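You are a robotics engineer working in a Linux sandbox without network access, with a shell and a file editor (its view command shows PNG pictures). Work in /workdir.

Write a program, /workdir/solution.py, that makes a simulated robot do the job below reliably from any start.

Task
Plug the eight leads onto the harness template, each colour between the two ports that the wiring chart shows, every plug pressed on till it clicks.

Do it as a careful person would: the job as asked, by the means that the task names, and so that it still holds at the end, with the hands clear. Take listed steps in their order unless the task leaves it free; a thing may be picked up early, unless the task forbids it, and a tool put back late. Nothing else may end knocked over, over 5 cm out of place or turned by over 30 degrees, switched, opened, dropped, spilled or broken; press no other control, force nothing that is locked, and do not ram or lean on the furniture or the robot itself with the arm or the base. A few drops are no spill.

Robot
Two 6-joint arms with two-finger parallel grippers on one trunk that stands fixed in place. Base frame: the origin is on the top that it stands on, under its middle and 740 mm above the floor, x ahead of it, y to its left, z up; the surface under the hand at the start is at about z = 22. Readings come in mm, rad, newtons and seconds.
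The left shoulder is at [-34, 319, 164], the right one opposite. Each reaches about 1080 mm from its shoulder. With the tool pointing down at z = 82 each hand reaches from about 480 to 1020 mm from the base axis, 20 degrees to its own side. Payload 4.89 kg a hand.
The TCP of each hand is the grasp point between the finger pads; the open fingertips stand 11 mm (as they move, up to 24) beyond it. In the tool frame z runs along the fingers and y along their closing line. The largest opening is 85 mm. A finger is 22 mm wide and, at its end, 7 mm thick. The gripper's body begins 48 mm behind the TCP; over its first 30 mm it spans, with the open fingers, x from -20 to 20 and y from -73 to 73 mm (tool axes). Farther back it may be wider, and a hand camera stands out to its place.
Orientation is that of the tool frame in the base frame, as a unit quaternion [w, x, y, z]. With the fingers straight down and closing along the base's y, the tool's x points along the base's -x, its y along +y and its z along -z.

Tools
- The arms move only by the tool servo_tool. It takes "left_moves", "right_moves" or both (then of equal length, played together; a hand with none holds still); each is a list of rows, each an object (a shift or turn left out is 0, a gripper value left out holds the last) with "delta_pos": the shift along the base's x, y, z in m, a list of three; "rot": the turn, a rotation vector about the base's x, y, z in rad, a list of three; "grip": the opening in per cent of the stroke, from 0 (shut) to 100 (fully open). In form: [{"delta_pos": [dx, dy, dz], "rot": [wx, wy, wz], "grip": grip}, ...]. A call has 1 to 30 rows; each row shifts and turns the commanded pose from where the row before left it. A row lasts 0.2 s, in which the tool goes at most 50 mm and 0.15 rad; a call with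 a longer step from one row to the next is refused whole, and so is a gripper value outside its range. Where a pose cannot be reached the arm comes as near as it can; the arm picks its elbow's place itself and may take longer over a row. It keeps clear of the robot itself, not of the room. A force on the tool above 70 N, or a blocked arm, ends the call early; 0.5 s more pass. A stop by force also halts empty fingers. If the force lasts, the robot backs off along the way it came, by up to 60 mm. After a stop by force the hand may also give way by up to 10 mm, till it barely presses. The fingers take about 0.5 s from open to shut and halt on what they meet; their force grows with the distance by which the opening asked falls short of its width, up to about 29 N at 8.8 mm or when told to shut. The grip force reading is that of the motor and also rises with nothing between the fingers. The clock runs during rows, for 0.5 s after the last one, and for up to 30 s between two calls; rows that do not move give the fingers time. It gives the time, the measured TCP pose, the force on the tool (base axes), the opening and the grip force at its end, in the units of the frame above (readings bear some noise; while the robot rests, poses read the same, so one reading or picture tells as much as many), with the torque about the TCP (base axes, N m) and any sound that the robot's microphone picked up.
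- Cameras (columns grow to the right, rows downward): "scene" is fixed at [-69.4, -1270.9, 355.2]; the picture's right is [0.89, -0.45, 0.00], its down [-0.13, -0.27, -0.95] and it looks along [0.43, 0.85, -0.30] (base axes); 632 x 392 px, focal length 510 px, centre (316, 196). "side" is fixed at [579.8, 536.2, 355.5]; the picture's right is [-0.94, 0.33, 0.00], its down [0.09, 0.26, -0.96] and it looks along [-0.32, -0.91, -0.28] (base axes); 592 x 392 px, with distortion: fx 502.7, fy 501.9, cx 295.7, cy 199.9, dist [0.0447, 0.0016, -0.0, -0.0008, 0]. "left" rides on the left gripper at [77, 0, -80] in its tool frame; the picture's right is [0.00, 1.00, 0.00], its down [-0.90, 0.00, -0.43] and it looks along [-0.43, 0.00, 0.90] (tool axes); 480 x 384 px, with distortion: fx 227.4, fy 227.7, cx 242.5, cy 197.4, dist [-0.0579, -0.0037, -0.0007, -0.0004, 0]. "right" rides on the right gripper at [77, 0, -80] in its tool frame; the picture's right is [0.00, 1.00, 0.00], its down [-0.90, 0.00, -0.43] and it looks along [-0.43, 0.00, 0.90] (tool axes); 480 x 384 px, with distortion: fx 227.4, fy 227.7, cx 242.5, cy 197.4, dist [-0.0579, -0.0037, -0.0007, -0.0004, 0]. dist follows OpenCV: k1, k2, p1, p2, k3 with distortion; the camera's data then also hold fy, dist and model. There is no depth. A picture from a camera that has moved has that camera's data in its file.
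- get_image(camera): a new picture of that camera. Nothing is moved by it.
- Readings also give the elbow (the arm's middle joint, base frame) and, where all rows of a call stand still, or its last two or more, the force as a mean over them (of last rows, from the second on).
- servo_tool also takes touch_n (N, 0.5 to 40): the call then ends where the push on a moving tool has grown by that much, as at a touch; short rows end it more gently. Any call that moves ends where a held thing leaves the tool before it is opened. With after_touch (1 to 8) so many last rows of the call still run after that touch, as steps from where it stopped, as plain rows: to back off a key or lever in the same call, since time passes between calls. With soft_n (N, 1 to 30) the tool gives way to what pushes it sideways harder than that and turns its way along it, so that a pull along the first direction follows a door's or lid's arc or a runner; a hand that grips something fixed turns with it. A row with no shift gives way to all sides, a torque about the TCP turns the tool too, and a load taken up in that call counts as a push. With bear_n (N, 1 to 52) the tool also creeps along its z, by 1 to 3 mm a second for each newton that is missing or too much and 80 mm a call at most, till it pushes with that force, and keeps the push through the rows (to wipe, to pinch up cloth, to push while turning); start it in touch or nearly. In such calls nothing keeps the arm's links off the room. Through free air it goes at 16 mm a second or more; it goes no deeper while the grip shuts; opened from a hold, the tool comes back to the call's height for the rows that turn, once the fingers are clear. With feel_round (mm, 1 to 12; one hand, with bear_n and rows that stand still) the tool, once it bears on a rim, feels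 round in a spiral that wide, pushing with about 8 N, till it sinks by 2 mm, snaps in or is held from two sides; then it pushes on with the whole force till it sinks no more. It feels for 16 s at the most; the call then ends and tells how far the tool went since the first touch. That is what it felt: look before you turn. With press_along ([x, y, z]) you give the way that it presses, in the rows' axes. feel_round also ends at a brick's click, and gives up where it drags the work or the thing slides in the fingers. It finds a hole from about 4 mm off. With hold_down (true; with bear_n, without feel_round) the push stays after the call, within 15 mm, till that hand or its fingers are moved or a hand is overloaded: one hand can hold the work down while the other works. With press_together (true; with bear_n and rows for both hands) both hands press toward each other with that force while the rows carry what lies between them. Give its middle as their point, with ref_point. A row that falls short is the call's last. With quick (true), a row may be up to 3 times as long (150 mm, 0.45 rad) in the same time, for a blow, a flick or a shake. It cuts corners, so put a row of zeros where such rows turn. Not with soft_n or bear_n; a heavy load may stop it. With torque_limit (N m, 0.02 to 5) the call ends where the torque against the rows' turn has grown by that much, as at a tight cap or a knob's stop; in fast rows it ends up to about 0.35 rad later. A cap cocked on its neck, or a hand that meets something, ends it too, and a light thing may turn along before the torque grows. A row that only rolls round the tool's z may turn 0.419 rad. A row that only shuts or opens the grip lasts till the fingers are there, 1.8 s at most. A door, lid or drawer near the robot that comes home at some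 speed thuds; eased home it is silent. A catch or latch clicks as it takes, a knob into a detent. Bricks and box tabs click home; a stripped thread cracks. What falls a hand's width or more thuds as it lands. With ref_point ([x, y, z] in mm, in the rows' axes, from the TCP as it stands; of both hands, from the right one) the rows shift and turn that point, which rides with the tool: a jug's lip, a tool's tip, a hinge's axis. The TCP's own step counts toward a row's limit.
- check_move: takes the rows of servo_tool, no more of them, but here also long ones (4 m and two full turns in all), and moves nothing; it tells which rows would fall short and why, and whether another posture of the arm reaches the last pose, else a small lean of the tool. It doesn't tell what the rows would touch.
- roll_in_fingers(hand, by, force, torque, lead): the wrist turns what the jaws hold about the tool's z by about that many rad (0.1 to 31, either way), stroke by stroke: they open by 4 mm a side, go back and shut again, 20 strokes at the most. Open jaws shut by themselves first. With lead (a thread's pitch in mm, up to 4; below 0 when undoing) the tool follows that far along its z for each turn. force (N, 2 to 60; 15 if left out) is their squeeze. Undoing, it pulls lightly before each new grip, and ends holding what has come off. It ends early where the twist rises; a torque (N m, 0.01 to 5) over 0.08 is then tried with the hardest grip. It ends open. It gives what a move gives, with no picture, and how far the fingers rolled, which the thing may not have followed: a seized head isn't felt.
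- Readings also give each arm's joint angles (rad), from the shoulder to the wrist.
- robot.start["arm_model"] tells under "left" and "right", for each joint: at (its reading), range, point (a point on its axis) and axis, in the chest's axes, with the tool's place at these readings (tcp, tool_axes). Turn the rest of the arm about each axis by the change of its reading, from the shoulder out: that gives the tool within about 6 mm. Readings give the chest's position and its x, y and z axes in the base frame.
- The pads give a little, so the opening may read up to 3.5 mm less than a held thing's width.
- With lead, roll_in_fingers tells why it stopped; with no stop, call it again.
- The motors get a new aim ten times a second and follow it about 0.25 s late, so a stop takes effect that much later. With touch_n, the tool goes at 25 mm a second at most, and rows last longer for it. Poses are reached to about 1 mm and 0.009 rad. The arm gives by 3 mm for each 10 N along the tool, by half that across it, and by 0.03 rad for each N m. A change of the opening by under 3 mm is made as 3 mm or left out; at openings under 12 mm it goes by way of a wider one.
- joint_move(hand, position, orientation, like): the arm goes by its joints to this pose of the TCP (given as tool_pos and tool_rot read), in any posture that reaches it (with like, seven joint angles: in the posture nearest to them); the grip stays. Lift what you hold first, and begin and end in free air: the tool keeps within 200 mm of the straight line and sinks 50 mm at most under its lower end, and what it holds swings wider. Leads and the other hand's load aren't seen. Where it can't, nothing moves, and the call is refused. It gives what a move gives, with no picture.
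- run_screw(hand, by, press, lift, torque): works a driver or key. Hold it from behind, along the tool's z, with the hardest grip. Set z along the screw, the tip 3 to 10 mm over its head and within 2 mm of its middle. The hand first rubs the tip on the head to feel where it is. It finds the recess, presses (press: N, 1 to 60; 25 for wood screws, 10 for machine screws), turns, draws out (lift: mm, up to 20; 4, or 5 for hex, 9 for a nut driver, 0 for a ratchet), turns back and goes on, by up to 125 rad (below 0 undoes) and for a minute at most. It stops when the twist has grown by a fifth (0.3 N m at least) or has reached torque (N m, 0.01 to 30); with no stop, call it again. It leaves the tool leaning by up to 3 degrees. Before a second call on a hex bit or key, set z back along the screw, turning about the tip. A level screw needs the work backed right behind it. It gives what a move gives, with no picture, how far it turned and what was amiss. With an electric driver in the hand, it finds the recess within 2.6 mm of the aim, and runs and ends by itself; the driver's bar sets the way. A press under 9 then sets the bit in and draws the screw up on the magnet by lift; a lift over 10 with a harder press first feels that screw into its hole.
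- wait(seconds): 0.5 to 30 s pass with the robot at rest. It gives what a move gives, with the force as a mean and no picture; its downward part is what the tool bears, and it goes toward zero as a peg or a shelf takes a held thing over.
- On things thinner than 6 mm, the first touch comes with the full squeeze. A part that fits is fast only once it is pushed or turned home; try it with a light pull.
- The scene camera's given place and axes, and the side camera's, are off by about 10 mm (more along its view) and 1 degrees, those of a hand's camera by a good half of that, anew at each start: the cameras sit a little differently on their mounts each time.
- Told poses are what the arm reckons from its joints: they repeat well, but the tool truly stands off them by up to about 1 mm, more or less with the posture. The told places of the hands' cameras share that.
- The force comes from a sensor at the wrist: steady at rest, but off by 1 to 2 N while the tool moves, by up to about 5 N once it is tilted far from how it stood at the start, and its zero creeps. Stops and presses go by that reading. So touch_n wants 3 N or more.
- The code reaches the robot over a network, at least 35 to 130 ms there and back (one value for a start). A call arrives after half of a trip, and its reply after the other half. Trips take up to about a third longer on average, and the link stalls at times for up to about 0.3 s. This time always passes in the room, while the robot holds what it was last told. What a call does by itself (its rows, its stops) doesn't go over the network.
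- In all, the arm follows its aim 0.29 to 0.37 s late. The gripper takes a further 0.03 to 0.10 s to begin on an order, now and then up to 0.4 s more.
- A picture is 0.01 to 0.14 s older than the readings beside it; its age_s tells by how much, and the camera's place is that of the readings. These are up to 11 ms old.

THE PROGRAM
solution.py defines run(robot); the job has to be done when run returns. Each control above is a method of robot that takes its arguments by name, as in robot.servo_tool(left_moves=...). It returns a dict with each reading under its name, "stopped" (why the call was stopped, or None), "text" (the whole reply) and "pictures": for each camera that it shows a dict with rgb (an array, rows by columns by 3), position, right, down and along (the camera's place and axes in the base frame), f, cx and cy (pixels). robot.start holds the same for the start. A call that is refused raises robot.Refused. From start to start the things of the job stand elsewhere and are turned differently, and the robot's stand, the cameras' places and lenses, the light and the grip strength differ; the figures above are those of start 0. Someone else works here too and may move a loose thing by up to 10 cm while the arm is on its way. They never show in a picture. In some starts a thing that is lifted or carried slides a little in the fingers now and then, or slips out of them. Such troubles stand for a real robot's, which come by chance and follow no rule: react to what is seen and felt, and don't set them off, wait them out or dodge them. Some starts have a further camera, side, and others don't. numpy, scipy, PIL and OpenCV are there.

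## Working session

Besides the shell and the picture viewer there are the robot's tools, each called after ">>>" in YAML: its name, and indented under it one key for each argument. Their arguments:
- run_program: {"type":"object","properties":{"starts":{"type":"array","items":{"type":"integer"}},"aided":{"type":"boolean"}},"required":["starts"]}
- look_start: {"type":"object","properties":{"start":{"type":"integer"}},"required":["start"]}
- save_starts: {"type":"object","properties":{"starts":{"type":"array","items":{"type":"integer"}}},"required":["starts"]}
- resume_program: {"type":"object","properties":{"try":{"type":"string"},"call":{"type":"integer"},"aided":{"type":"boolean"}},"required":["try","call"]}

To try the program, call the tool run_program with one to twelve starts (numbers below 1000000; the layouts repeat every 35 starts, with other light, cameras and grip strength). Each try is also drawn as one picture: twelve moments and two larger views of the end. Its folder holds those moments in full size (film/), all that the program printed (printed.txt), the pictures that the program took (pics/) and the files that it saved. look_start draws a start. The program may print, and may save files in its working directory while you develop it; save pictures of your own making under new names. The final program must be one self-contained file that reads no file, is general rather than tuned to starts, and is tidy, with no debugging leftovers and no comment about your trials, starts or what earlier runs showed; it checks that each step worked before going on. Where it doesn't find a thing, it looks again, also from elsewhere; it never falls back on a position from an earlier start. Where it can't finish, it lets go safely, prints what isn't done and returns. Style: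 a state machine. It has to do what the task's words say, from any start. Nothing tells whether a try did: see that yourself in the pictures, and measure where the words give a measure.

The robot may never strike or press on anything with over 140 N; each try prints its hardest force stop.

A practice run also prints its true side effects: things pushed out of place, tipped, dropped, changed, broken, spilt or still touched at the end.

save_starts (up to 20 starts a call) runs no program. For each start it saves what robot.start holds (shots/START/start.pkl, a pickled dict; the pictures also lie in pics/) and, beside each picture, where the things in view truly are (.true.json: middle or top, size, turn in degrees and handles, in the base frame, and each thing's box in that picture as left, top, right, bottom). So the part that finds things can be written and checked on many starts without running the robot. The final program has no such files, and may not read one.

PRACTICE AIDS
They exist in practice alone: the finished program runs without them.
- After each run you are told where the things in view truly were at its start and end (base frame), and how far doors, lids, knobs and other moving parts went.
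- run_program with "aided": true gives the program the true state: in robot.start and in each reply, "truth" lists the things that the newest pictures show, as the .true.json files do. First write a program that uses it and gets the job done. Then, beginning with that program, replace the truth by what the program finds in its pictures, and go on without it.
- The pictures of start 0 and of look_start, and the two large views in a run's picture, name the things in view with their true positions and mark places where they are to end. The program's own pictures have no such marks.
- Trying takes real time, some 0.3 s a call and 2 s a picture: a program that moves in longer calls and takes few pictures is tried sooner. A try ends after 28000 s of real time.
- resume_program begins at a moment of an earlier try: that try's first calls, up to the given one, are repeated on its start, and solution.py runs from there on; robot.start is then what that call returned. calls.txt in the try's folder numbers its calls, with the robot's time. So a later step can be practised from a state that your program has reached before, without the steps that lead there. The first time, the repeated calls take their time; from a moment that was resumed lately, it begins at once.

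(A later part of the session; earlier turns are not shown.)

```bash
cd /workdir/dev/parts; cat p1_base.py p2_colour.py
```

```text
"""Plugs the eight leads onto the harness template as the wiring chart shows.

Lengths are in mm, angles in degrees unless a name says otherwise, places in the base frame.
The right hand does the work and its camera the looking; the left hand keeps out of the way.
A pose is [x, y, z, yaw, pitch] of the point midway between the shut fingertips.
"""
import itertools
from dataclasses import dataclass, field
from enum import Enum, auto

import cv2
import numpy as np
from scipy.ndimage import gaussian_filter1d, map_coordinates
from scipy.optimize import brentq, least_squares, linear_sum_assignment
from scipy.spatial.transform import Rotation

# ---------------------------------------------------------------- the things

# Template, in its own frame: origin in the middle of its top, x toward the pickups.
PORTS = {
    "battery": (-96, -156), "jack": (-96, -72), "tone": (-96, 6),
    "volume out": (-96, 72), "volume t": (-96, 114), "volume in": (-96, 156),
    "preamp 9v": (-20, -156), "preamp out": (-20, -114), "preamp in": (-20, -72),
    "switch out": (-20, 30), "switch b": (-20, 72), "switch m": (-20, 114), "switch n": (-20, 156),
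    "bridge": (58, -122), "middle": (58, 0), "neck": (58, 122),
}
OUTLINE = (-131, 132, -186, 186)
PANELS = [(-124, -52, 50, 178), (-46, 26, 8, 178), (-46, 26, -178, -50)]
PARTS = [(-80, -52, -167, -109), (-80, -53, -86, -57), (-78, -54, -6, 18), (-78, -54, 66, 90),
         (7, 21, 40, 102), (7, 20, -172, -127),
         (87, 113, -164, -80), (87, 113, -42, 42), (87, 113, 80, 164)]
LEVER = (10, 18, 66, 76)
BOARD_TOP, PARTS_TOP, LEVER_TOP = 22.0, 41.0, 52.0
DISC_RADIUS, DISC_TOP, PIN_TOP = 9.0, 26.0, 34.1

# Plug: heights count from its mouth; the cord leaves it sideways through a stub.
RADIUS, HEIGHT, COLLAR_RADIUS, COLLAR_HEIGHT = 8.0, 20.0, 7.0, 4.0
BODY_MIDDLE = (HEIGHT + COLLAR_HEIGHT) / 2
STUB_HEIGHT, STUB_RADIUS, STUB_REACH, CORD_RADIUS = 13.0, 2.3, 14.0, 1.3

# Lead: how much longer it is than its ports are apart, how far out its hanging end swings from the held one,
# and how far that end is dragged to stand it up.
SLACK, OVERHANG, DRAG = 108.0, 37.0, 30.0

# Gripper.
TIP, STROKE, FINGER_HALF_WIDTH, FINGER_THICKNESS = 24.3, 85.0, 11.0, 7.0
UP = np.array([0.0, 0.0, 1.0])

# The opening that lets go of a plug, the height of its mouth over a port before it goes on, the setbacks
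# after which a lead is left, and where the left hand waits.
RELEASE, HOVER, PATIENCE, PARKED = 26.0, 36.0, 4, np.array([400.0, 400.0, 380.0])


# ---------------------------------------------------------------- geometry

def unit(v):
    return v / (np.linalg.norm(v, axis=-1, keepdims=True) + 1e-9)


def wrap(angle):
    return (angle + 180.0) % 360.0 - 180.0


def heading(v):
    return np.degrees(np.arctan2(v[..., 1], v[..., 0]))


def level(angle):
    """The horizontal unit vector with that heading."""
    a = np.radians(angle)
    return np.stack([np.cos(a), np.sin(a), np.zeros_like(a)], -1)


def spin(angle):
    return Rotation.from_euler("z", angle, degrees=True).as_matrix()


def tool_axes(pose):
    """Columns x, y, z of the tool. With pitch above 0 the wrist leans toward the yaw's heading."""
    pose = np.asarray(pose, float)
    ahead, pitch = level(pose[..., 3]), np.radians(pose[..., 4:5])
    return np.stack([-ahead * np.cos(pitch) + UP * np.sin(pitch), np.cross(UP, ahead),
                     -ahead * np.sin(pitch) - UP * np.cos(pitch)], -1)


def shifted(pose, by):
    return np.r_[pose[:3] + by, pose[3:]]


def segment_distance(points, a, b):
    along = b - a
    share = np.clip(((points - a) * along).sum(-1) / ((along * along).sum(-1) + 1e-9), 0, 1)
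    return np.linalg.norm(points - a - share[..., None] * along, axis=-1)


def ramp(value, low, high):
    return np.clip((value - low) / (high - low), 0, 1)


def disc(radius):
    r = int(np.ceil(radius))
    return (np.hypot(*np.mgrid[-r:r + 1, -r:r + 1]) <= radius + 0.01).astype(np.uint8)


class View:
    """A picture of the hand camera; mount is the camera's shift and turn from its told place."""

    def __init__(self, picture, mount=None):
        self.picture, self.rgb = picture, picture["rgb"]
        u, _, vt = np.linalg.svd(np.array([picture[k] for k in ("right", "down", "along")], float).T)
        mount = np.zeros(6) if mount is None else mount
        self.eye = np.array(picture["position"], float) + u @ vt @ mount[:3]
        self.axes = u @ vt @ Rotation.from_rotvec(mount[3:]).as_matrix()
        self.focal = np.array([picture["f"], picture.get("fy", picture["f"])])
        self.centre = np.array([picture["cx"], picture["cy"]])
        self.lens = np.array(picture.get("dist", np.zeros(5)), float)

    def _bend(self, p):
        k1, k2, p1, p2, k3 = self.lens
        x, y = p[..., 0], p[..., 1]
        r2 = np.minimum(x * x + y * y, 3.0)
        gain = 1 + r2 * (k1 + r2 * (k2 + r2 * k3))
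        return np.stack([x * gain + 2 * p1 * x * y + p2 * (r2 + 2 * x * x),
                         y * gain + 2 * p2 * x * y + p1 * (r2 + 2 * y * y)], -1)

    def project(self, points):
        c = (np.asarray(points, float) - self.eye) @ self.axes
        return self._bend(c[..., :2] / np.maximum(c[..., 2:], 1e-3)) * self.focal + self.centre

    def ray(self, pixels):
        bent = (np.asarray(pixels, float) - self.centre) / self.focal
        p = bent
        for _ in range(10):
            p = p + bent - self._bend(p)
        return unit(np.concatenate([p, np.ones_like(p[..., :1])], -1) @ self.axes.T)

    def at_height(self, pixels, z):
        ray = self.ray(pixels)
        return self.eye + ray * (z - self.eye[2]) / ray[..., 2:]

    def sample(self, points, image=None):
        """The picture's values at a grid of points."""
        pixels = np.clip(self.project(points), -9, 999).astype(np.float32)
        image = self.rgb if image is None else image
        return cv2.remap(image, pixels[..., 0], pixels[..., 1], cv2.INTER_LINEAR)

    def shows(self, points):
        """Whether points fall in the part of the picture that the open fingers leave free."""
        column, row = np.moveaxis(self.project(points), -1, 0)
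        height, width = self.rgb.shape[:2]
        free = (row < 212) | ((row < 340) & (abs(column - self.centre[0]) < 55))
        return free & (row > 2) & (row < height - 3) & (column > 2) & (column < width - 3)


# ---------------------------------------------------------------- colours

WOOD = np.array([150.0, 120.0, 92.0], np.float32)
# Where each lead's colour lies from the bench's own in the plane of chroma().
HUES = {"red": (120, -110), "orange": (115, -20), "yellow": (115, 72), "green": (-118, 145),
        "blue": (-190, -32), "purple": (-80, -72)}
PLUG_HUES = {"red": 317, "orange": 350, "yellow": 35, "green": 131, "blue": 189, "purple": 210}
GREY = (-52, 0)
COLOURS = list(HUES) + ["white", "black"]
# By what share a cord of each colour changes the bench's red, green and blue.
CORD_TINTS = np.array([(1, -37, -32), (10, -14, -33), (25, 33, -22), (-34, -12, -20), (-38, -25, 27), (-19, -30, 20),
                       (25, 42, 70), (-40, -42, -40)], np.float32) / 100


def chroma(rgb):
    """Hue and saturation of a white-balanced image as a vector from the colour of wood."""
    rgb = rgb + WOOD * 0.05
    share = rgb / rgb.sum(-1, keepdims=True) - WOOD / WOOD.sum()
    return np.stack([(share[..., 0] - share[..., 2]) * 350, share[..., 1] * 600], -1)


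def toward(tint, hue):
    """How far a tint goes toward a hue and how far it strays, as shares of that hue."""
    hue = np.array(hue, np.float32) / np.dot(hue, hue)
    return tint @ hue, abs(tint[..., 0] * hue[1] - tint[..., 1] * hue[0])


def likeness(rgb, ground, colour, close=False):
    """0 to 1 for each pixel: how much it looks like a lead of that colour on that ground."""
    tint = chroma(rgb)
    if colour in HUES:
        along, astray = toward(tint, HUES[colour])
        along = along * ramp(astray - 0.15 * along, 0.25, 0.1)
        if not close:
            return ramp(along, 0.15, 0.6)
        brightness = np.clip(rgb.sum(-1) / ground.sum(-1), 0.75, 1.5)
        full = np.clip(np.percentile(along, 97), 0.6, 1.3)
        return ramp(np.minimum(along / full, 1 - (1 - along / full) * brightness), 0.2, 0.75)
    plain = ramp(np.linalg.norm(tint - np.array(GREY) * 0.6, axis=-1), 85, 55)
    if colour == "white":
        paler = (rgb[..., 2] / ground[..., 2] - 1) * ramp(toward(tint, GREY)[0], 0.0, 0.4) * plain
        full = np.clip(np.percentile(paler, 97), 0.4, 1.6) if close else 0.7
        return ramp(paler / full, 0.15, 0.8)
    darker = rgb[..., 0] / ground[..., 0]
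    grey = ramp(toward(tint, GREY)[0], 0.3, 0.8) * ramp(darker, 1.0, 0.8)
    return np.maximum(ramp(darker, 0.72, 0.38), grey) * plain


def could_be(tone, colour):
    """Whether a white-balanced tone may be that of a plug of that colour."""
    tint = chroma(tone)
    if colour not in HUES:
        return np.linalg.norm(tint) < 78 and tint[0] < -15
    return colour == min(PLUG_HUES, key=lambda other: abs(wrap(PLUG_HUES[other] - heading(tint))))


def cord_share(change, colour, others):
    """How much of a cord of that colour each pixel holds, where it may be mixed with one of the others."""
    own, shares, misfits = CORD_TINTS[COLOURS.index(colour)], [], []
    for other in others:
        pair = np.array([own, CORD_TINTS[COLOURS.index(other)]])
        second = np.maximum(change @ np.linalg.pinv(pair)[:, 1:], 0)
        first = np.maximum((change - second * pair[1]) @ own / (own @ own), 0)
        shares.append(first)
        misfits.append(np.linalg.norm(change - first[..., None] * own - second * pair[1], axis=-1) + 0.03 * first)
    return np.take_along_axis(np.array(shares), np.argmin(misfits, 0)[None], 0)[0]


def ground_of(rgb, span):
    """The image with everything narrower than about half the span (pixels) taken out."""
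    step = max(int(span / 15), 1)
    small = np.clip(rgb[::step, ::step] * 0.7, 1, 255).astype(np.uint8)
    smooth = cv2.medianBlur(small, 15).astype(np.float32) / 0.7
    return cv2.resize(smooth, rgb.shape[1::-1], interpolation=cv2.INTER_LINEAR)


# ---------------------------------------------------------------- plugs in pictures

@dataclass
class Plug:
    """A plug's place: the middle of its body, and its axes (stub, sideways, mouth to top)."""
    middle: np.ndarray
    axes: np.ndarray
    match: float = 1.0

    @property
    def stub(self):
        return self.axes[:, 0]

    @property
    def axis(self):
        return self.axes[:, 2]

    @property
    def tilt(self):
        return np.degrees(np.arccos(np.clip(self.axis[2], -1, 1)))

    def at(self, height):
        return self.middle + self.axis * (height - BODY_MIDDLE)


def plug_axes(stub, axis):
    side = unit(np.cross(axis, stub))
    return np.stack([np.cross(side, axis), side, axis], -1)


class Patch:
    """A view redrawn as if aimed straight at one point, for comparing it with a plug's outline."""
    STEP, HALF = 0.8, 26

    def __init__(self, view, balance, point, colour):
        self.eye, self.range = view.eye, np.linalg.norm(point - view.eye)
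        self.along = unit(point - view.eye)
        right = unit(np.cross(view.axes[:, 1], self.along))
        self.across = np.stack([right, np.cross(self.along, right)], -1)
        wide = np.moveaxis(np.mgrid[-45:46, -45:46][::-1], 0, -1) * self.STEP
        points = point + wide @ self.across.T
        rgb = view.sample(points, view.rgb.astype(np.float32)) * balance
        rgb = cv2.GaussianBlur(rgb, (0, 0), 0.6)
        ground = ground_of(rgb, 75)
        inner = (slice(45 - self.HALF, 46 + self.HALF),) * 2
        self.rgb, self.points, self.grid = rgb[inner], points[inner], wide[inner].astype(np.float32)
        body = likeness(rgb, ground, colour, close=True)[inner].astype(np.float32)
        self.body = cv2.morphologyEx(body, cv2.MORPH_CLOSE, disc(1.5))
        along, astray = toward(chroma(self.rgb), GREY)
        along -= np.clip(toward(chroma(ground[inner]), GREY)[0], 0, 0.5)
        shiny = ramp(self.rgb[..., 2] / ground[inner][..., 2], 1.0, 1.5)
        self.metal = np.maximum(ramp(along, 0.15, 0.6) * (colour != "black"), shiny)
        self.metal = (self.metal * ramp(astray, 0.6, 0.3) * (1 - self.body)).astype(np.float32)
        self.valid = view.shows(self.points)
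        self.colour = colour

    def blob_ray(self):
        """The ray through the plug-sized blob nearest to the patch's middle, or None."""
        solid = cv2.GaussianBlur(self.body * self.valid, (0, 0), 1.0) > 0.45
        solid = cv2.morphologyEx(solid.astype(np.uint8), cv2.MORPH_CLOSE, disc(2))
        count, _, stats, centres = cv2.connectedComponentsWithStats(
            cv2.morphologyEx(solid, cv2.MORPH_OPEN, disc(5)))
        centres = [(centres[i] - self.HALF) * self.STEP for i in range(1, count)
                   if stats[i, cv2.CC_STAT_AREA] * self.STEP ** 2 < 620]
        if not centres:
            return None
        return unit(self.along * self.range + self.across @ min(centres, key=np.linalg.norm))

    def _flat(self, points):
        scale = self.range / ((points - self.eye) @ self.along)[:, None]
        return ((points - self.eye) @ self.across * scale).astype(np.float32), scale.astype(np.float32)

    def _cylinder(self, grid, start, end, radius):
        """Distance of the grid's points from the outlines of cylinders."""
        (a, scale_a), (b, scale_b) = self._flat(start), self._flat(end)
        length = np.linalg.norm(b - a, axis=1, keepdims=True) + 1e-6
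        way = (b - a + 1e-6) / np.linalg.norm(b - a + 1e-6, axis=1, keepdims=True)
        normal = way[:, ::-1] * np.float32([-1, 1])
        s = way @ grid.T - (way * a).sum(1, keepdims=True)
        t = abs(normal @ grid.T - (normal * a).sum(1, keepdims=True))
        width = radius * (scale_a + (scale_b - scale_a) * np.clip(s / length, 0, 1))
        distance = np.maximum(t - width, np.maximum(-s, s - length))
        for centre, offset, r in ((start, s, radius * scale_a), (end, s - length, radius * scale_b)):
            facing = abs((unit(end - start) * unit(centre - self.eye)).sum(1, keepdims=True))
            minor = r * np.maximum(facing, 0.08).astype(np.float32)
            p, q = offset / minor, t / r
            g = np.sqrt(p * p + q * q) + 1e-6
            rim = (g - 1) * g / (np.sqrt((p / minor) ** 2 + (q / r) ** 2) + 1e-7)
            distance = np.minimum(distance, np.maximum(rim, t - r))
        return distance

    def outline(self, middles, axes, swell, keep):
        """What share of each kept pixel plugs' coloured parts, their collars and their lit parts would cover."""
        grid, stub, axis = self.grid[keep], axes[:, :, 0], axes[:, :, 2]
        mouth = middles - axis * BODY_MIDDLE
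        shoulder, root, top = (mouth + axis * height for height in (COLLAR_HEIGHT, STUB_HEIGHT, HEIGHT))

        def cover(*cylinder):
            return np.clip(0.5 + (np.float32(swell)[:, None] - self._cylinder(grid, *cylinder)) / 2.0, 0, 1)
        body, collar = cover(shoulder, top, RADIUS), cover(mouth, shoulder, COLLAR_RADIUS)
        neck = np.maximum(cover(root, root + stub * STUB_REACH, STUB_RADIUS),
                          cover(root, root + stub * (STUB_REACH + 4), CORD_RADIUS))
        coloured = lit = np.maximum(body, neck)
        if self.colour == "white":
            ridge, upright = 4 * unit(UP - axis * axis[:, 2:]), ramp(axis[:, 2:], 0.5, 0.8)
            lit = (upright * cover(top - axis * 0.2, top, RADIUS)
                   + ramp(abs(axis[:, 2:]), 0.8, 0.5) * cover(shoulder + axis + ridge, top - axis + ridge, 4.5))
            lit = np.maximum(lit, 0.6 * neck * (1 - body))
        mouth_first = ((axis * unit(middles - self.eye)).sum(1) > 0)[:, None]
        in_front = np.where(mouth_first, 1 - collar, 1)
        return coloured * in_front, np.where(mouth_first, collar, collar * (1 - coloured)), lit * in_front

    def misfit(self, middles, axes, swell, sparse=False):
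        keep = self.valid & (np.linalg.norm(self.grid, axis=-1) < 20.5)
        if sparse:
            keep &= (np.indices(keep.shape) % 2 == 0).all(0)
        coloured, collar, lit = self.outline(middles, axes, swell, keep)
        body, metal = self.body[keep], self.metal[keep]
        shaded = (coloured - lit) * (0.15 + 0.6 * body)
        if self.colour not in HUES:
            lit = lit + shaded + collar * (0.15 + 0.5 * body)
        return np.concatenate([lit - body, 0.6 * (0.6 * collar - metal) * (1 - (shaded > 0) * coloured)], 1)


def lowest_point(middles, axes):
    rise = axes[..., 2, 2]
    lean = np.sqrt(np.maximum(1 - rise * rise, 0) + 1e-4)
    body = -abs(rise) * (HEIGHT - BODY_MIDDLE) - lean * RADIUS
    return middles[..., 2] + np.minimum(body, -rise * BODY_MIDDLE - lean * COLLAR_RADIUS)


def descend(residuals, start, steps, rounds=14):
    """Damped least squares for a function that takes many guesses at once; gives (cost, guess)."""
    x, damping = np.array(start, float), 0.05
    cost = np.inf
    for _ in range(rounds):
        r = residuals(np.vstack([x, x + np.diag(steps)])).astype(float)
        slope = r[1:] - r[0]
        normal = slope @ slope.T
        tries = [x - steps * np.linalg.solve(normal + (d * np.diag(normal).mean() + 1e-9) * np.eye(len(x)),
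                                             slope @ r[0]) * gain
                 for d, gain in ((damping * 0.1, 2.0), (damping * 0.1, 1.0), (damping, 1.0), (damping * 20, 1.0))]
        costs = (residuals(np.array(tries)).astype(float) ** 2).sum(1)
        cost = r[0] @ r[0]
        if costs.min() > cost - 0.02:
            break
        x, cost = tries[costs.argmin()], costs.min()
    return cost, x


def fit_plug(views, balance, guess, colour, floor):
    """The plug that best explains the views near a guessed place, or None."""
    for _ in range(2):
        patches = [Patch(v, balance, guess, colour) for v in views]
        rays = [(p.eye, p.blob_ray()) for p in patches]
        rays = [(eye, np.eye(3) - np.outer(r, r)) for eye, r in rays if r is not None]
        if len(rays) < 2:
            return None
        guess = np.linalg.solve(sum(m for _, m in rays) + 0.003 * np.eye(3),
                                sum(m @ eye for eye, m in rays) + 0.003 * guess)
    patches = [Patch(v, balance, guess, colour) for v in views]
    turns = level(np.arange(0, 360, 15.0))
    families = [[plug_axes(t, UP) for t in turns], [plug_axes(t, -UP) for t in turns],
                [plug_axes(np.cross(UP, t) * np.cos(r) + UP * np.sin(r), t)
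                 for t in turns for r in np.radians([-15, 40, 90, 140, 195])]]
    results = []
    for family, keep in zip(families, (1, 1, 4)):
        family = np.array(family)
        middles, swell = np.tile(guess, (len(family), 1)), np.zeros(len(family))
        costs = sum((p.misfit(middles, family, swell, True) ** 2).sum(1) for p in patches)
        seeds = []
        for axes in family[np.argsort(costs)]:
            if len(seeds) < keep and all(np.trace(axes.T @ s) < 2.0 for s in seeds):
                seeds.append(axes)
        if keep > 1:
            seeds.append(seeds[0] * [1, -1, -1])
        for seed in seeds:
            def residuals(x, seed=seed):
                axes = Rotation.from_rotvec(x[:, 3:6]).as_matrix() @ seed
                rest = lowest_point(x[:, :3], axes) - floor
                askew = axes[:, 2:, 2] * axes[:, :2, 2]
                priors = np.column_stack([x[:, 6] * 2, 3 * np.minimum(rest, 0) + 7 * np.tanh(np.maximum(rest, 0) / 4),
                                          7 * askew / np.hypot(0.1, np.linalg.norm(askew, axis=1, keepdims=True))])
                return np.hstack([p.misfit(x[:, :3], axes, x[:, 6]) for p in patches] + [priors])
            cost, x = descend(residuals, np.r_[guess, np.zeros(4)], np.r_[[0.2] * 3, [0.025] * 3, 0.1])
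            results.append((cost, Plug(x[:3], Rotation.from_rotvec(x[3:6]).as_matrix() @ seed)))
    cost, plug = min(results, key=lambda r: r[0])
    blank = sum((p.body[p.valid & (np.linalg.norm(p.grid, axis=-1) < 20.5)] ** 2).sum() for p in patches)
    plug.match = 1 - cost / (blank + 1e-6)
    plug.results, plug.patches = results, patches
    return plug
```

```bash
cd /workdir/dev/parts; cat p3_board.py p4_arm.py
```

```text
# ---------------------------------------------------------------- the template in pictures

def on_board(board, points):
    """Points of the template's frame in the base frame; board is [x, y, z, yaw]."""
    return np.asarray(points, float) @ spin(board[3]).T + board[:3]


def box_grid(box, step):
    """Level points all over a box (x from, x to, y from, y to), rows along x."""
    x, y = np.meshgrid(np.arange(box[0], box[1], step), np.arange(box[2], box[3], step), indexing="ij")
    return np.stack([x, y, np.zeros_like(x)], -1).astype(float)


def in_box(points, box):
    x, y = points[..., 0], points[..., 1]
    return (x >= box[0]) & (x <= box[1]) & (y >= box[2]) & (y <= box[3])


def spot_board(view):
    """The template's rough place from its pattern of green panels, or None."""
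    step = 4.0
    grid = box_grid((0, 760, -900, 150), step) + UP * BOARD_TOP
    rgb = view.sample(grid).astype(np.float32)
    green = np.where(rgb[..., 1] > rgb[..., 0] * 1.25, 1.0, -0.5) * view.shows(grid)
    around, best = box_grid((-220, 221, -220, 221), step), (0.0, None)
    for yaw in np.arange(-45, 46, 2.0):
        local = around @ spin(yaw)
        pattern = np.any([in_box(local, p) for p in PANELS], 0) * 1.5 - in_box(local, OUTLINE) * 0.5
        score = cv2.filter2D(green, -1, pattern, borderType=cv2.BORDER_CONSTANT) / (pattern > 0).sum()
        if score.max() > best[0]:
            best = score.max(), np.r_[grid[np.unravel_index(score.argmax(), score.shape)], yaw]
    return best[1] if best[0] > 0.6 else None


def board_edges():
    """Points on the edges of the panels and port discs, their outward normals, and which are discs."""
    rows = []
    for x0, x1, y0, y1 in PANELS:
        for s in np.linspace(0.08, 0.92, 14):
            x, y = x0 + (x1 - x0) * s, y0 + (y1 - y0) * s
            rows += [(x, y0, 0, 0, -1, 0), (x, y1, 0, 0, 1, 0), (x0, y, 0, -1, 0, 0), (x1, y, 0, 1, 0, 0)]
    for port in PORTS.values():
        for out in level(np.arange(0, 360, 18.0)):
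            rows.append(np.r_[port + out[:2] * DISC_RADIUS, DISC_TOP - BOARD_TOP, out])
    rows = np.array(rows, float)
    return rows[:, :3], rows[:, 3:], rows[:, 2] > 0


EDGE_POINTS, EDGE_NORMALS, EDGE_ON_DISC = board_edges()


def find_edges(view, board, reach, usable):
    """Where the picture has the template's edges, searched that many mm to both sides."""
    points, normals = on_board(board, EDGE_POINTS), EDGE_NORMALS @ spin(board[3]).T
    pixels = view.project(points)
    across = unit(view.project(points + 0.5 * np.cross(normals, UP)) - pixels)[:, ::-1] * [1, -1]
    scale = 2 * ((view.project(points + 0.5 * normals) - pixels) * across).sum(1)
    across *= np.sign(scale)[:, None]
    offsets = np.linspace(-1, 1, 41) * (np.maximum(reach * abs(scale), 2) + 2)[:, None]
    line = np.moveaxis(pixels[:, None] + offsets[..., None] * across[:, None], -1, 0)[::-1]
    red, blue = (map_coordinates(view.rgb[..., c].astype(float), line, order=1) for c in (0, 2))
    spacing = offsets[:, 1] - offsets[:, 0]
    slope = gaussian_filter1d(np.where(EDGE_ON_DISC[:, None], -blue, red), 2, axis=1, order=1) / spacing[:, None]
    each, peak = np.arange(len(points)), slope[:, 4:-4].argmax(1) + 4
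    before, here, after = (slope[each, peak + k] for k in (-1, 0, 1))
    found = offsets[each, peak] + spacing * 0.5 * (before - after) / np.minimum(before - 2 * here + after, -1e-6)
    facing = ((points - view.eye) * normals).sum(1)
    good = (here > 6) & (peak > 4) & (peak < 36) & view.shows(points) & usable
    good &= ((points - view.eye) @ view.axes[:, 2] > 30)
    good &= ~EDGE_ON_DISC | ((facing > -10) & (facing < 0.45 * (view.eye[2] - DISC_TOP)))
    return good, (pixels + found[:, None] * across)[good], across[good]


def fit_board(pictures, unpack, start, prior, reaches, usable=True):
    """Fits numbers that unpack to (board, mount) to the template's edges; gives them and the share that fit."""
    x = np.array(start, float)
    for reach in reaches:
        board, mount = unpack(x)
        edges = [find_edges(View(p, mount), board, reach, usable) for p in pictures]

        def residuals(x):
            board, mount = unpack(x)
            points = on_board(board, EDGE_POINTS)
            return np.concatenate([((View(p, mount).project(points[good]) - pixels) * across).sum(1)
                                   for p, (good, pixels, across) in zip(pictures, edges)] + [prior(x)])
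        result = least_squares(residuals, x, loss="soft_l1" if reach > 4 else "cauchy", f_scale=0.4,
                               x_scale="jac", max_nfev=25)
        x = result.x
    in_view = sum((View(p, mount).shows(on_board(board, EDGE_POINTS)) & usable).sum() for p in pictures)
    return x, (abs(result.fun) < 0.5).sum() / max(in_view, 50)


# ---------------------------------------------------------------- the chart in pictures

# The chart leans on a stand and draws the ports as the template has them. Its place is [x, y, yaw] of its foot.
CHART_SLOPE, CHART_MIDDLE, CHART_STRETCH = 60.0, 142.5, 1.04
CHART_HALF_WIDTH, CHART_LENGTH, CHART_DEPTH = 204.0, 308.0, 190.0


def chart_axes(yaw):
    """Up the chart's face, across it, and out of it."""
    ahead, slope = level(np.asarray(yaw, float)), np.radians(CHART_SLOPE)
    return (ahead * np.cos(slope) + UP * np.sin(slope), np.cross(UP, ahead),
            UP * np.cos(slope) - ahead * np.sin(slope))


def chart_dots(charts):
    up, across, _ = (a[:, None] for a in chart_axes(charts[:, 2]))
    ports = np.array(list(PORTS.values()), float)
    return (charts * [1, 1, 0])[:, None] + (ports[:, :1] + CHART_MIDDLE) * up + ports[:, 1:] * CHART_STRETCH * across


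def read_chart(views, balance, near):
    """The chart's place and the two ports of each colour, or None if they cannot be read for sure."""
    images = [cv2.GaussianBlur(v.rgb * balance, (0, 0), 1.0) for v in views]
    marks = []
    for rgb in images:
        ink = np.max([likeness(rgb, rgb, c) for c in HUES], 0).astype(np.float32)
        marks.append(cv2.GaussianBlur(cv2.morphologyEx(ink, cv2.MORPH_OPEN, disc(3.5)), (0, 0), 2.5))
    chart = np.array(near, float)
    for step, count in ((np.array([5, 5, 2.0]), 16), (np.array([1, 1, 0.4]), 6)):
        charts = chart + np.mgrid[(slice(-count, count + 1),) * 3].reshape(3, -1).T * step
        dots = chart_dots(charts).reshape(-1, len(PORTS) * (2 * count + 1), 3)
        score = sum(v.sample(dots, mark) * v.shows(dots) for v, mark in zip(views, marks))
        chart = charts[score.reshape(len(charts), -1).sum(1).argmax()]
    dots = chart_dots(chart[None])
    seen = np.array([v.shows(dots)[0] for v in views])
    if not seen.any(0).all():
        return None
    tones = np.array([v.sample(dots, rgb)[0] for v, rgb in zip(views, images)])
    tones = (tones * seen[..., None]).sum(0) / seen.sum(0)[:, None]
    paper = np.tile(np.percentile(tones.max(1), 75) * WOOD / WOOD[0], (len(tones), 1))
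    fits = np.array([likeness(tones, paper, c) for c in COLOURS for _ in range(2)])
    slots, ports = linear_sum_assignment(-fits)
    if fits[slots, ports].min() < 0.3:
        return None
    names = np.array(list(PORTS))[ports].reshape(-1, 2)
    return chart, {colour: tuple(map(str, pair)) for colour, pair in zip(COLOURS, names)}


def chart_solid(chart):
    """The chart with its stand as (outward normal, offset) of bounding planes."""
    up, across, out = chart_axes(chart[2])
    foot, ahead = chart * [1, 1, 0], level(chart[2])
    return [(out, out @ foot), (across, across @ foot + CHART_HALF_WIDTH), (-across, CHART_HALF_WIDTH - across @ foot),
            (UP, up[2] * CHART_LENGTH), (-ahead, -ahead @ foot)]


# ---------------------------------------------------------------- the arm and the room

UPPER_ARM, FOREARM, WRIST_SIDE, WRIST_LINK, WRIST_BACK = 425.0, 392.0, 133.5, 100.0, 242.0
CAMERA = np.array([77.0, 0.0, -80.0 - TIP])


def hand_points(opening):
    """Points over the hand's surface, in tool axes from the fingertips."""
    inner = opening / 2
    outer = inner + FINGER_THICKNESS
    rings = [(0, 11, inner), (0, 11, outer), (-8, 11, outer), (-18, 11, outer + 2), (-28, 11, outer + 6),
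             (-38, 12, outer + 12), (-52, 18, max(outer + 26, 48)), (-72, 20, 64 + opening / 9),
             (-100, 22, 64 + opening / 9)]
    points = [(x * half, side * y, z) for z, half, y in rings for side in (-1, 1) for x in (-1, -0.5, 0, 0.5, 1)]
    points += [(x * 21, y, -72) for x in (-1, 1) for y in (-35, 0, 35)]
    points += [(*(out[:2] * r), z) for z, r in ((-100, 36), (-140, 48), (-190, 42), (-235, 46))
               for out in level(np.arange(0, 360, 45.0))]
    points += [CAMERA + (x, y, z) for x, z in ((-13, -4), (15, 9), (26, -16), (0, -28)) for y in (-16, 16)]
    return np.array(points, float)


class Arm:
    """Joint angles of the right arm at poses, and how far it then stays from itself."""

    def __init__(self, start):
        model = start["arm_model"]["right"]
        self.shoulder = np.array(start["chest position"], float) + model["point"][0]
        self.limits = np.array(model["range"], float)[[0, 1, 3, 4, 5, 6]]

    def bearing(self, point):
        """The yaw at which the last joint is about in the middle of its range."""
        away = point[..., :2] - self.shoulder[:2]
        side = WRIST_SIDE / np.maximum(np.linalg.norm(away, axis=-1), 240)
        return heading(away) - np.degrees(np.arcsin(side))

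    def solve(self, poses):
        """Gives the joints' least margin (rad), the least margin to the arm itself, and the wrist's balls."""
        axes, tips = tool_axes(poses), poses[:, :3] - self.shoulder
        tool_x, tool_y, tool_z = np.moveaxis(axes, -1, 0)
        wrist = tips - (WRIST_BACK + TIP) * tool_z
        radius = np.linalg.norm(wrist[:, :2], axis=1)
        first = np.radians(heading(wrist)) - np.arcsin(WRIST_SIDE / np.maximum(radius, WRIST_SIDE))
        out = level(np.degrees(first))
        side = np.cross(UP, out)
        link = unit(np.cross(tool_z, side))
        knuckle = wrist - WRIST_LINK * link
        x, z = (knuckle * out).sum(1), knuckle[:, 2]
        bend = np.clip((x * x + z * z - UPPER_ARM ** 2 - FOREARM ** 2) / (2 * UPPER_ARM * FOREARM), -1, 1)
        third = np.arccos(bend)
        second = np.pi / 2 - np.arctan2(z, x) - np.arctan2(FOREARM * np.sin(third), UPPER_ARM + FOREARM * bend)
        fourth = np.arctan2(link[:, 2], (link * out).sum(1)) + second + third
        fifth = np.arccos(np.clip((tool_z * side).sum(1), -1, 1))
        nominal = np.degrees(first) - poses[:, 3]
        sixth = np.degrees(np.arctan2((link * tool_y).sum(1), -(link * tool_x).sum(1)))
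        joints = np.stack([first, second, third, fourth, fifth, np.radians(nominal + wrap(sixth - nominal))], 1)
        slack = np.minimum(joints - self.limits[:, 0], self.limits[:, 1] - joints).min(1)
        slack = np.minimum(slack, np.minimum(np.sin(fifth) - 0.4, (radius - 165) / 100))

        joint = 138 * side
        elbow = joint + UPPER_ARM * (out * np.sin(second)[:, None] + UP * np.cos(second)[:, None])
        local = np.array([(0, s * y, z) for s in (-1, 1) for y, z in ((48, -24), (60, -59), (60, -89))]
                         + [(82, 0, -115), (0, 0, -114), (0, 0, -170), (0, 0, -229)], float)
        balls = np.stack([knuckle, knuckle - 60 * side, knuckle - 127 * side], 1)
        parts = np.concatenate([tips[:, None] + local @ np.swapaxes(axes, 1, 2), balls], 1)
        sizes = np.array([42] * 6 + [42, 85, 85, 85] + [90] * 3)
        gaps = [segment_distance(parts, a[:, None], b[:, None]) - sizes - r for a, b, r in (
            (0 * joint - UP * self.shoulder[2], 0 * joint, 62), (0 * joint, joint, 60), (joint, elbow, 55))]
        gaps.append(segment_distance(parts[:, :10], (elbow - 131 * side)[:, None], balls[:, 2:]) - sizes[:10] - 34)
        return slack, np.hstack(gaps).min(1), np.concatenate([wrist[:, None], balls], 1) + self.shoulder


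class Room:
    """What stands on the bench, as maps of the distance to things of a few heights."""
    BOX, STEP = (-60, 800, -1000, 320), 1.5

    def __init__(self):
        self.grid = box_grid(self.BOX, self.STEP)
        self.layers, self.planes = {}, []

    def cells(self, points):
        index = np.rint((points[..., :2] - (self.BOX[0], self.BOX[2])) / self.STEP).astype(int)
        return tuple(np.clip(index[..., k], 0, self.grid.shape[k] - 1) for k in (0, 1))

    def distances(self, mask):
        cells = np.minimum(cv2.distanceTransform((~mask).astype(np.uint8), cv2.DIST_L2, 5), 400)
        return (cells - 0.5) * self.STEP

    def put(self, name, top, mask):
        self.layers[name] = top, self.distances(mask)

    def put_posts(self, name, top, radius, places):
        mask = np.zeros(self.grid.shape[:2], bool)
        if len(places):
            mask[self.cells(np.array(places))] = True
        self.layers[name] = top, self.distances(mask) + self.STEP / 2 - radius

    def put_board(self, board):
        local = (self.grid - board[:3]) @ spin(board[3])
        self.put("board", BOARD_TOP, in_box(local, OUTLINE))
        self.put("parts", PARTS_TOP, np.any([in_box(local, p) for p in PARTS], 0))
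        self.put("lever", LEVER_TOP, in_box(local, LEVER))

    def beside(self, name, points):
        """Level distance of points from the things of one map."""
        return self.layers[name][1][self.cells(points)]

    def gap(self, points, skip=()):
        """Distance of points from the nearest thing; below 0 inside one. The bench itself is left out."""
        cells, gap = self.cells(points), np.full(points.shape[:-1], 300.0)
        for name, (top, layer) in self.layers.items():
            if name not in skip:
                beside, above = layer[cells], points[..., 2] - top
                gap = np.minimum(gap, np.where((beside > 0) & (above > 0), np.hypot(beside, above),
                                               np.maximum(beside, above)))
        for solid in self.planes:
            gap = np.minimum(gap, np.max([points @ normal - offset for normal, offset in solid], 0))
        return gap


class Stuck(Exception):
    """A step did not go as planned; the state machine looks again and goes on."""


class Hand:
    """Moves the right hand along ways that are checked against the arm and the room."""

    def __init__(self, robot):
        self.robot, self.reply = robot, robot.start
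        self.arm, self.room = Arm(robot.start), Room()
        self.mount, self.opening, self.heard = np.zeros(6), STROKE, ""
        self.pose = np.zeros(5)
        self.pose[3] = self.arm.bearing(np.array(self.reply["right_tool_pos"], float))
        self.follow()

    def measured(self):
        w, x, y, z = self.reply["right_tool_rot"]
        axes = Rotation.from_quat([x, y, z, w]).as_matrix()
        return np.array(self.reply["right_tool_pos"], float) + TIP * axes[:, 2], axes

    def follow(self):
        """Takes the measured pose for the commanded one, as the robot does after a stop."""
        tip, self.axes = self.measured()
        yaw = self.pose[3] + wrap(heading(self.axes[:, 1]) - 90 - self.pose[3])
        self.pose = np.r_[tip, yaw, np.degrees(np.arctan2(self.axes[2, 0], -self.axes[2, 2]))]

    @property
    def force(self):
        return np.array(self.reply.get("right_mean force", self.reply["right_contact_force"]), float)

    @property
    def width(self):
        return self.reply["right_opening"]

    def nearest_turn(self, place, yaw):
        """That yaw as the last joint can take it at that place."""
        middle = self.arm.bearing(place)
        return middle + wrap(yaw - middle)

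    def margin(self, poses, opening, skip=()):
        """The room (mm) left around the hand and arm at each pose; below 0 the pose is not to be taken."""
        poses = np.atleast_2d(poses)
        slack, own, balls = self.arm.solve(poses)
        local = hand_points(opening)
        points = poses[:, None, :3] + local @ np.swapaxes(tool_axes(poses), 1, 2)
        allowance = np.clip(-local[:, 2] * 0.06 - 1, 0, 8)
        bench = np.where(local[:, 2] < -20, points[..., 2], 300 * points[..., 2])
        gap = np.minimum(self.room.gap(points, skip), bench) - allowance
        wrist = np.minimum(self.room.gap(balls, skip), balls[..., 2]) - 68
        return np.min([gap.min(1), wrist.min(1), own, (slack - 0.06) * 100], 0)

    def steps(self, way, speed=240.0, rate=40.0):
        """The poses of the rows that follow a way at that many mm/s and degrees/s."""
        poses = []
        for a, b in zip(way, way[1:]):
            angle = np.hypot(*(b - a)[3:])
            travel = np.linalg.norm((b - a)[:3]) + np.radians(angle) * TIP
            poses += list(np.linspace(a, b, int(max(travel / speed, angle / rate) / 0.2) + 2)[1:])
        return np.array(poses)

    def send(self, rows, **options):
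        self.reply = self.robot.servo_tool(right_moves=rows, **options)
        self.heard += "".join(line for line in self.reply["text"].splitlines() if "heard" in line)
        if self.reply["stopped"] or "bear_n" in options:
            self.follow()
        return self.reply["stopped"]

    def move(self, *way, speed=240.0, rate=40.0, opening=None, rest=0, **options):
        """Follows the way unchecked. Only a touch that was asked for may stop it; tells whether one did."""
        poses = self.steps([self.pose] + [np.array(p, float) for p in way], speed, rate)
        parts = np.array_split(poses, -(-len(poses) // 27))
        for part in parts:
            rows = []
            for pose in part:
                axes = tool_axes(pose)
                shift = pose[:3] - self.pose[:3] - TIP * (axes - self.axes)[:, 2]
                rows.append({"delta_pos": list(shift / 1000),
                             "rot": list(Rotation.from_matrix(axes @ self.axes.T).as_rotvec())})
                self.pose, self.axes = pose, axes
            if opening is not None:
                rows[0]["grip"], self.opening, opening = 100 * opening / STROKE, opening, None
            stopped = self.send(rows + [{}] * rest * (part is parts[-1]), **options)
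            if stopped and "as much as was asked" in stopped:
                return True
            if stopped:
                raise Stuck(stopped)
        tip, axes = self.measured()
        off = np.linalg.norm(tip - self.pose[:3]) + 50 * np.linalg.norm(axes - self.axes)
        if rest or off > 25:
            self.follow()
        if off > 25:
            raise Stuck("the arm fell short")
        return False

    def grip(self, opening):
        self.opening = min(opening, STROKE)
        self.send([{"grip": 100 * self.opening / STROKE}])

    def look(self):
        return View(self.robot.get_image(camera="right")["pictures"]["right"], self.mount)

    def route(self, goal, opening, lowest=70.0, allowed=None):
        """The shortest clear way to a pose by up, across and down, by way of one more pose if need be."""
        here, ways = self.pose, [[]]
        middle = (here + goal) / 2
        outward = unit((middle[:3] - self.arm.shoulder) * [1, 1, 0])
        for height in (lowest, lowest + 30, lowest + 80, lowest + 150):
            a, b = (np.r_[p[:2], max(p[2], height), p[3:]] for p in (here, goal))
            ways.append([a, b])
            for out, pitch in itertools.product((0, 40, 90, 160, -60), (middle[4], 0, 25)):
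                via = np.r_[(a + b)[:3] / 2 + out * outward, middle[3], pitch]
                ways += [[a, via, b], [a, np.r_[via[:3], a[3], pitch], np.r_[via[:3], b[3], pitch], b]]
        for out, pitch in itertools.product((40, 90, 160), (0, 25)):
            a, b = (np.r_[p[:3] + out * unit((p[:3] - self.arm.shoulder) * [1, 1, 0]), p[3:]] for p in (here, goal))
            a[2], b[2] = max(a[2], lowest), max(b[2], lowest)
            ways.append([a, np.r_[a[:4], pitch], np.r_[b[:4], pitch], b])
        ways = [self.steps([here] + way + [goal], 60, 25) for way in ways], ways
        ends = self.margin([here, goal], opening)
        for poses, way in sorted(zip(*ways), key=lambda pair: len(pair[0])):
            near = [np.linalg.norm(poses[:, :3] - p[:3], axis=1) + np.hypot(*(poses - p)[:, 3:].T) for p in (here, goal)]
            need = np.minimum(5, np.minimum(ends[0] - 1 + near[0] / 12, ends[1] - 1 + near[1] / 12))
            if (self.margin(poses, opening) >= need).all() and (allowed is None or allowed(poses)):
                return [p for p, before in zip(way + [goal], [here] + way) if abs(p - before).max() > 1e-6] or [goal]
        raise Stuck("no clear way")

    def travel(self, goal, opening=None, lowest=70.0, allowed=None, **options):
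        width = max(self.width, opening or 0)
        return self.move(*self.route(np.array(goal, float), width, lowest, allowed), opening=opening, **options)
```

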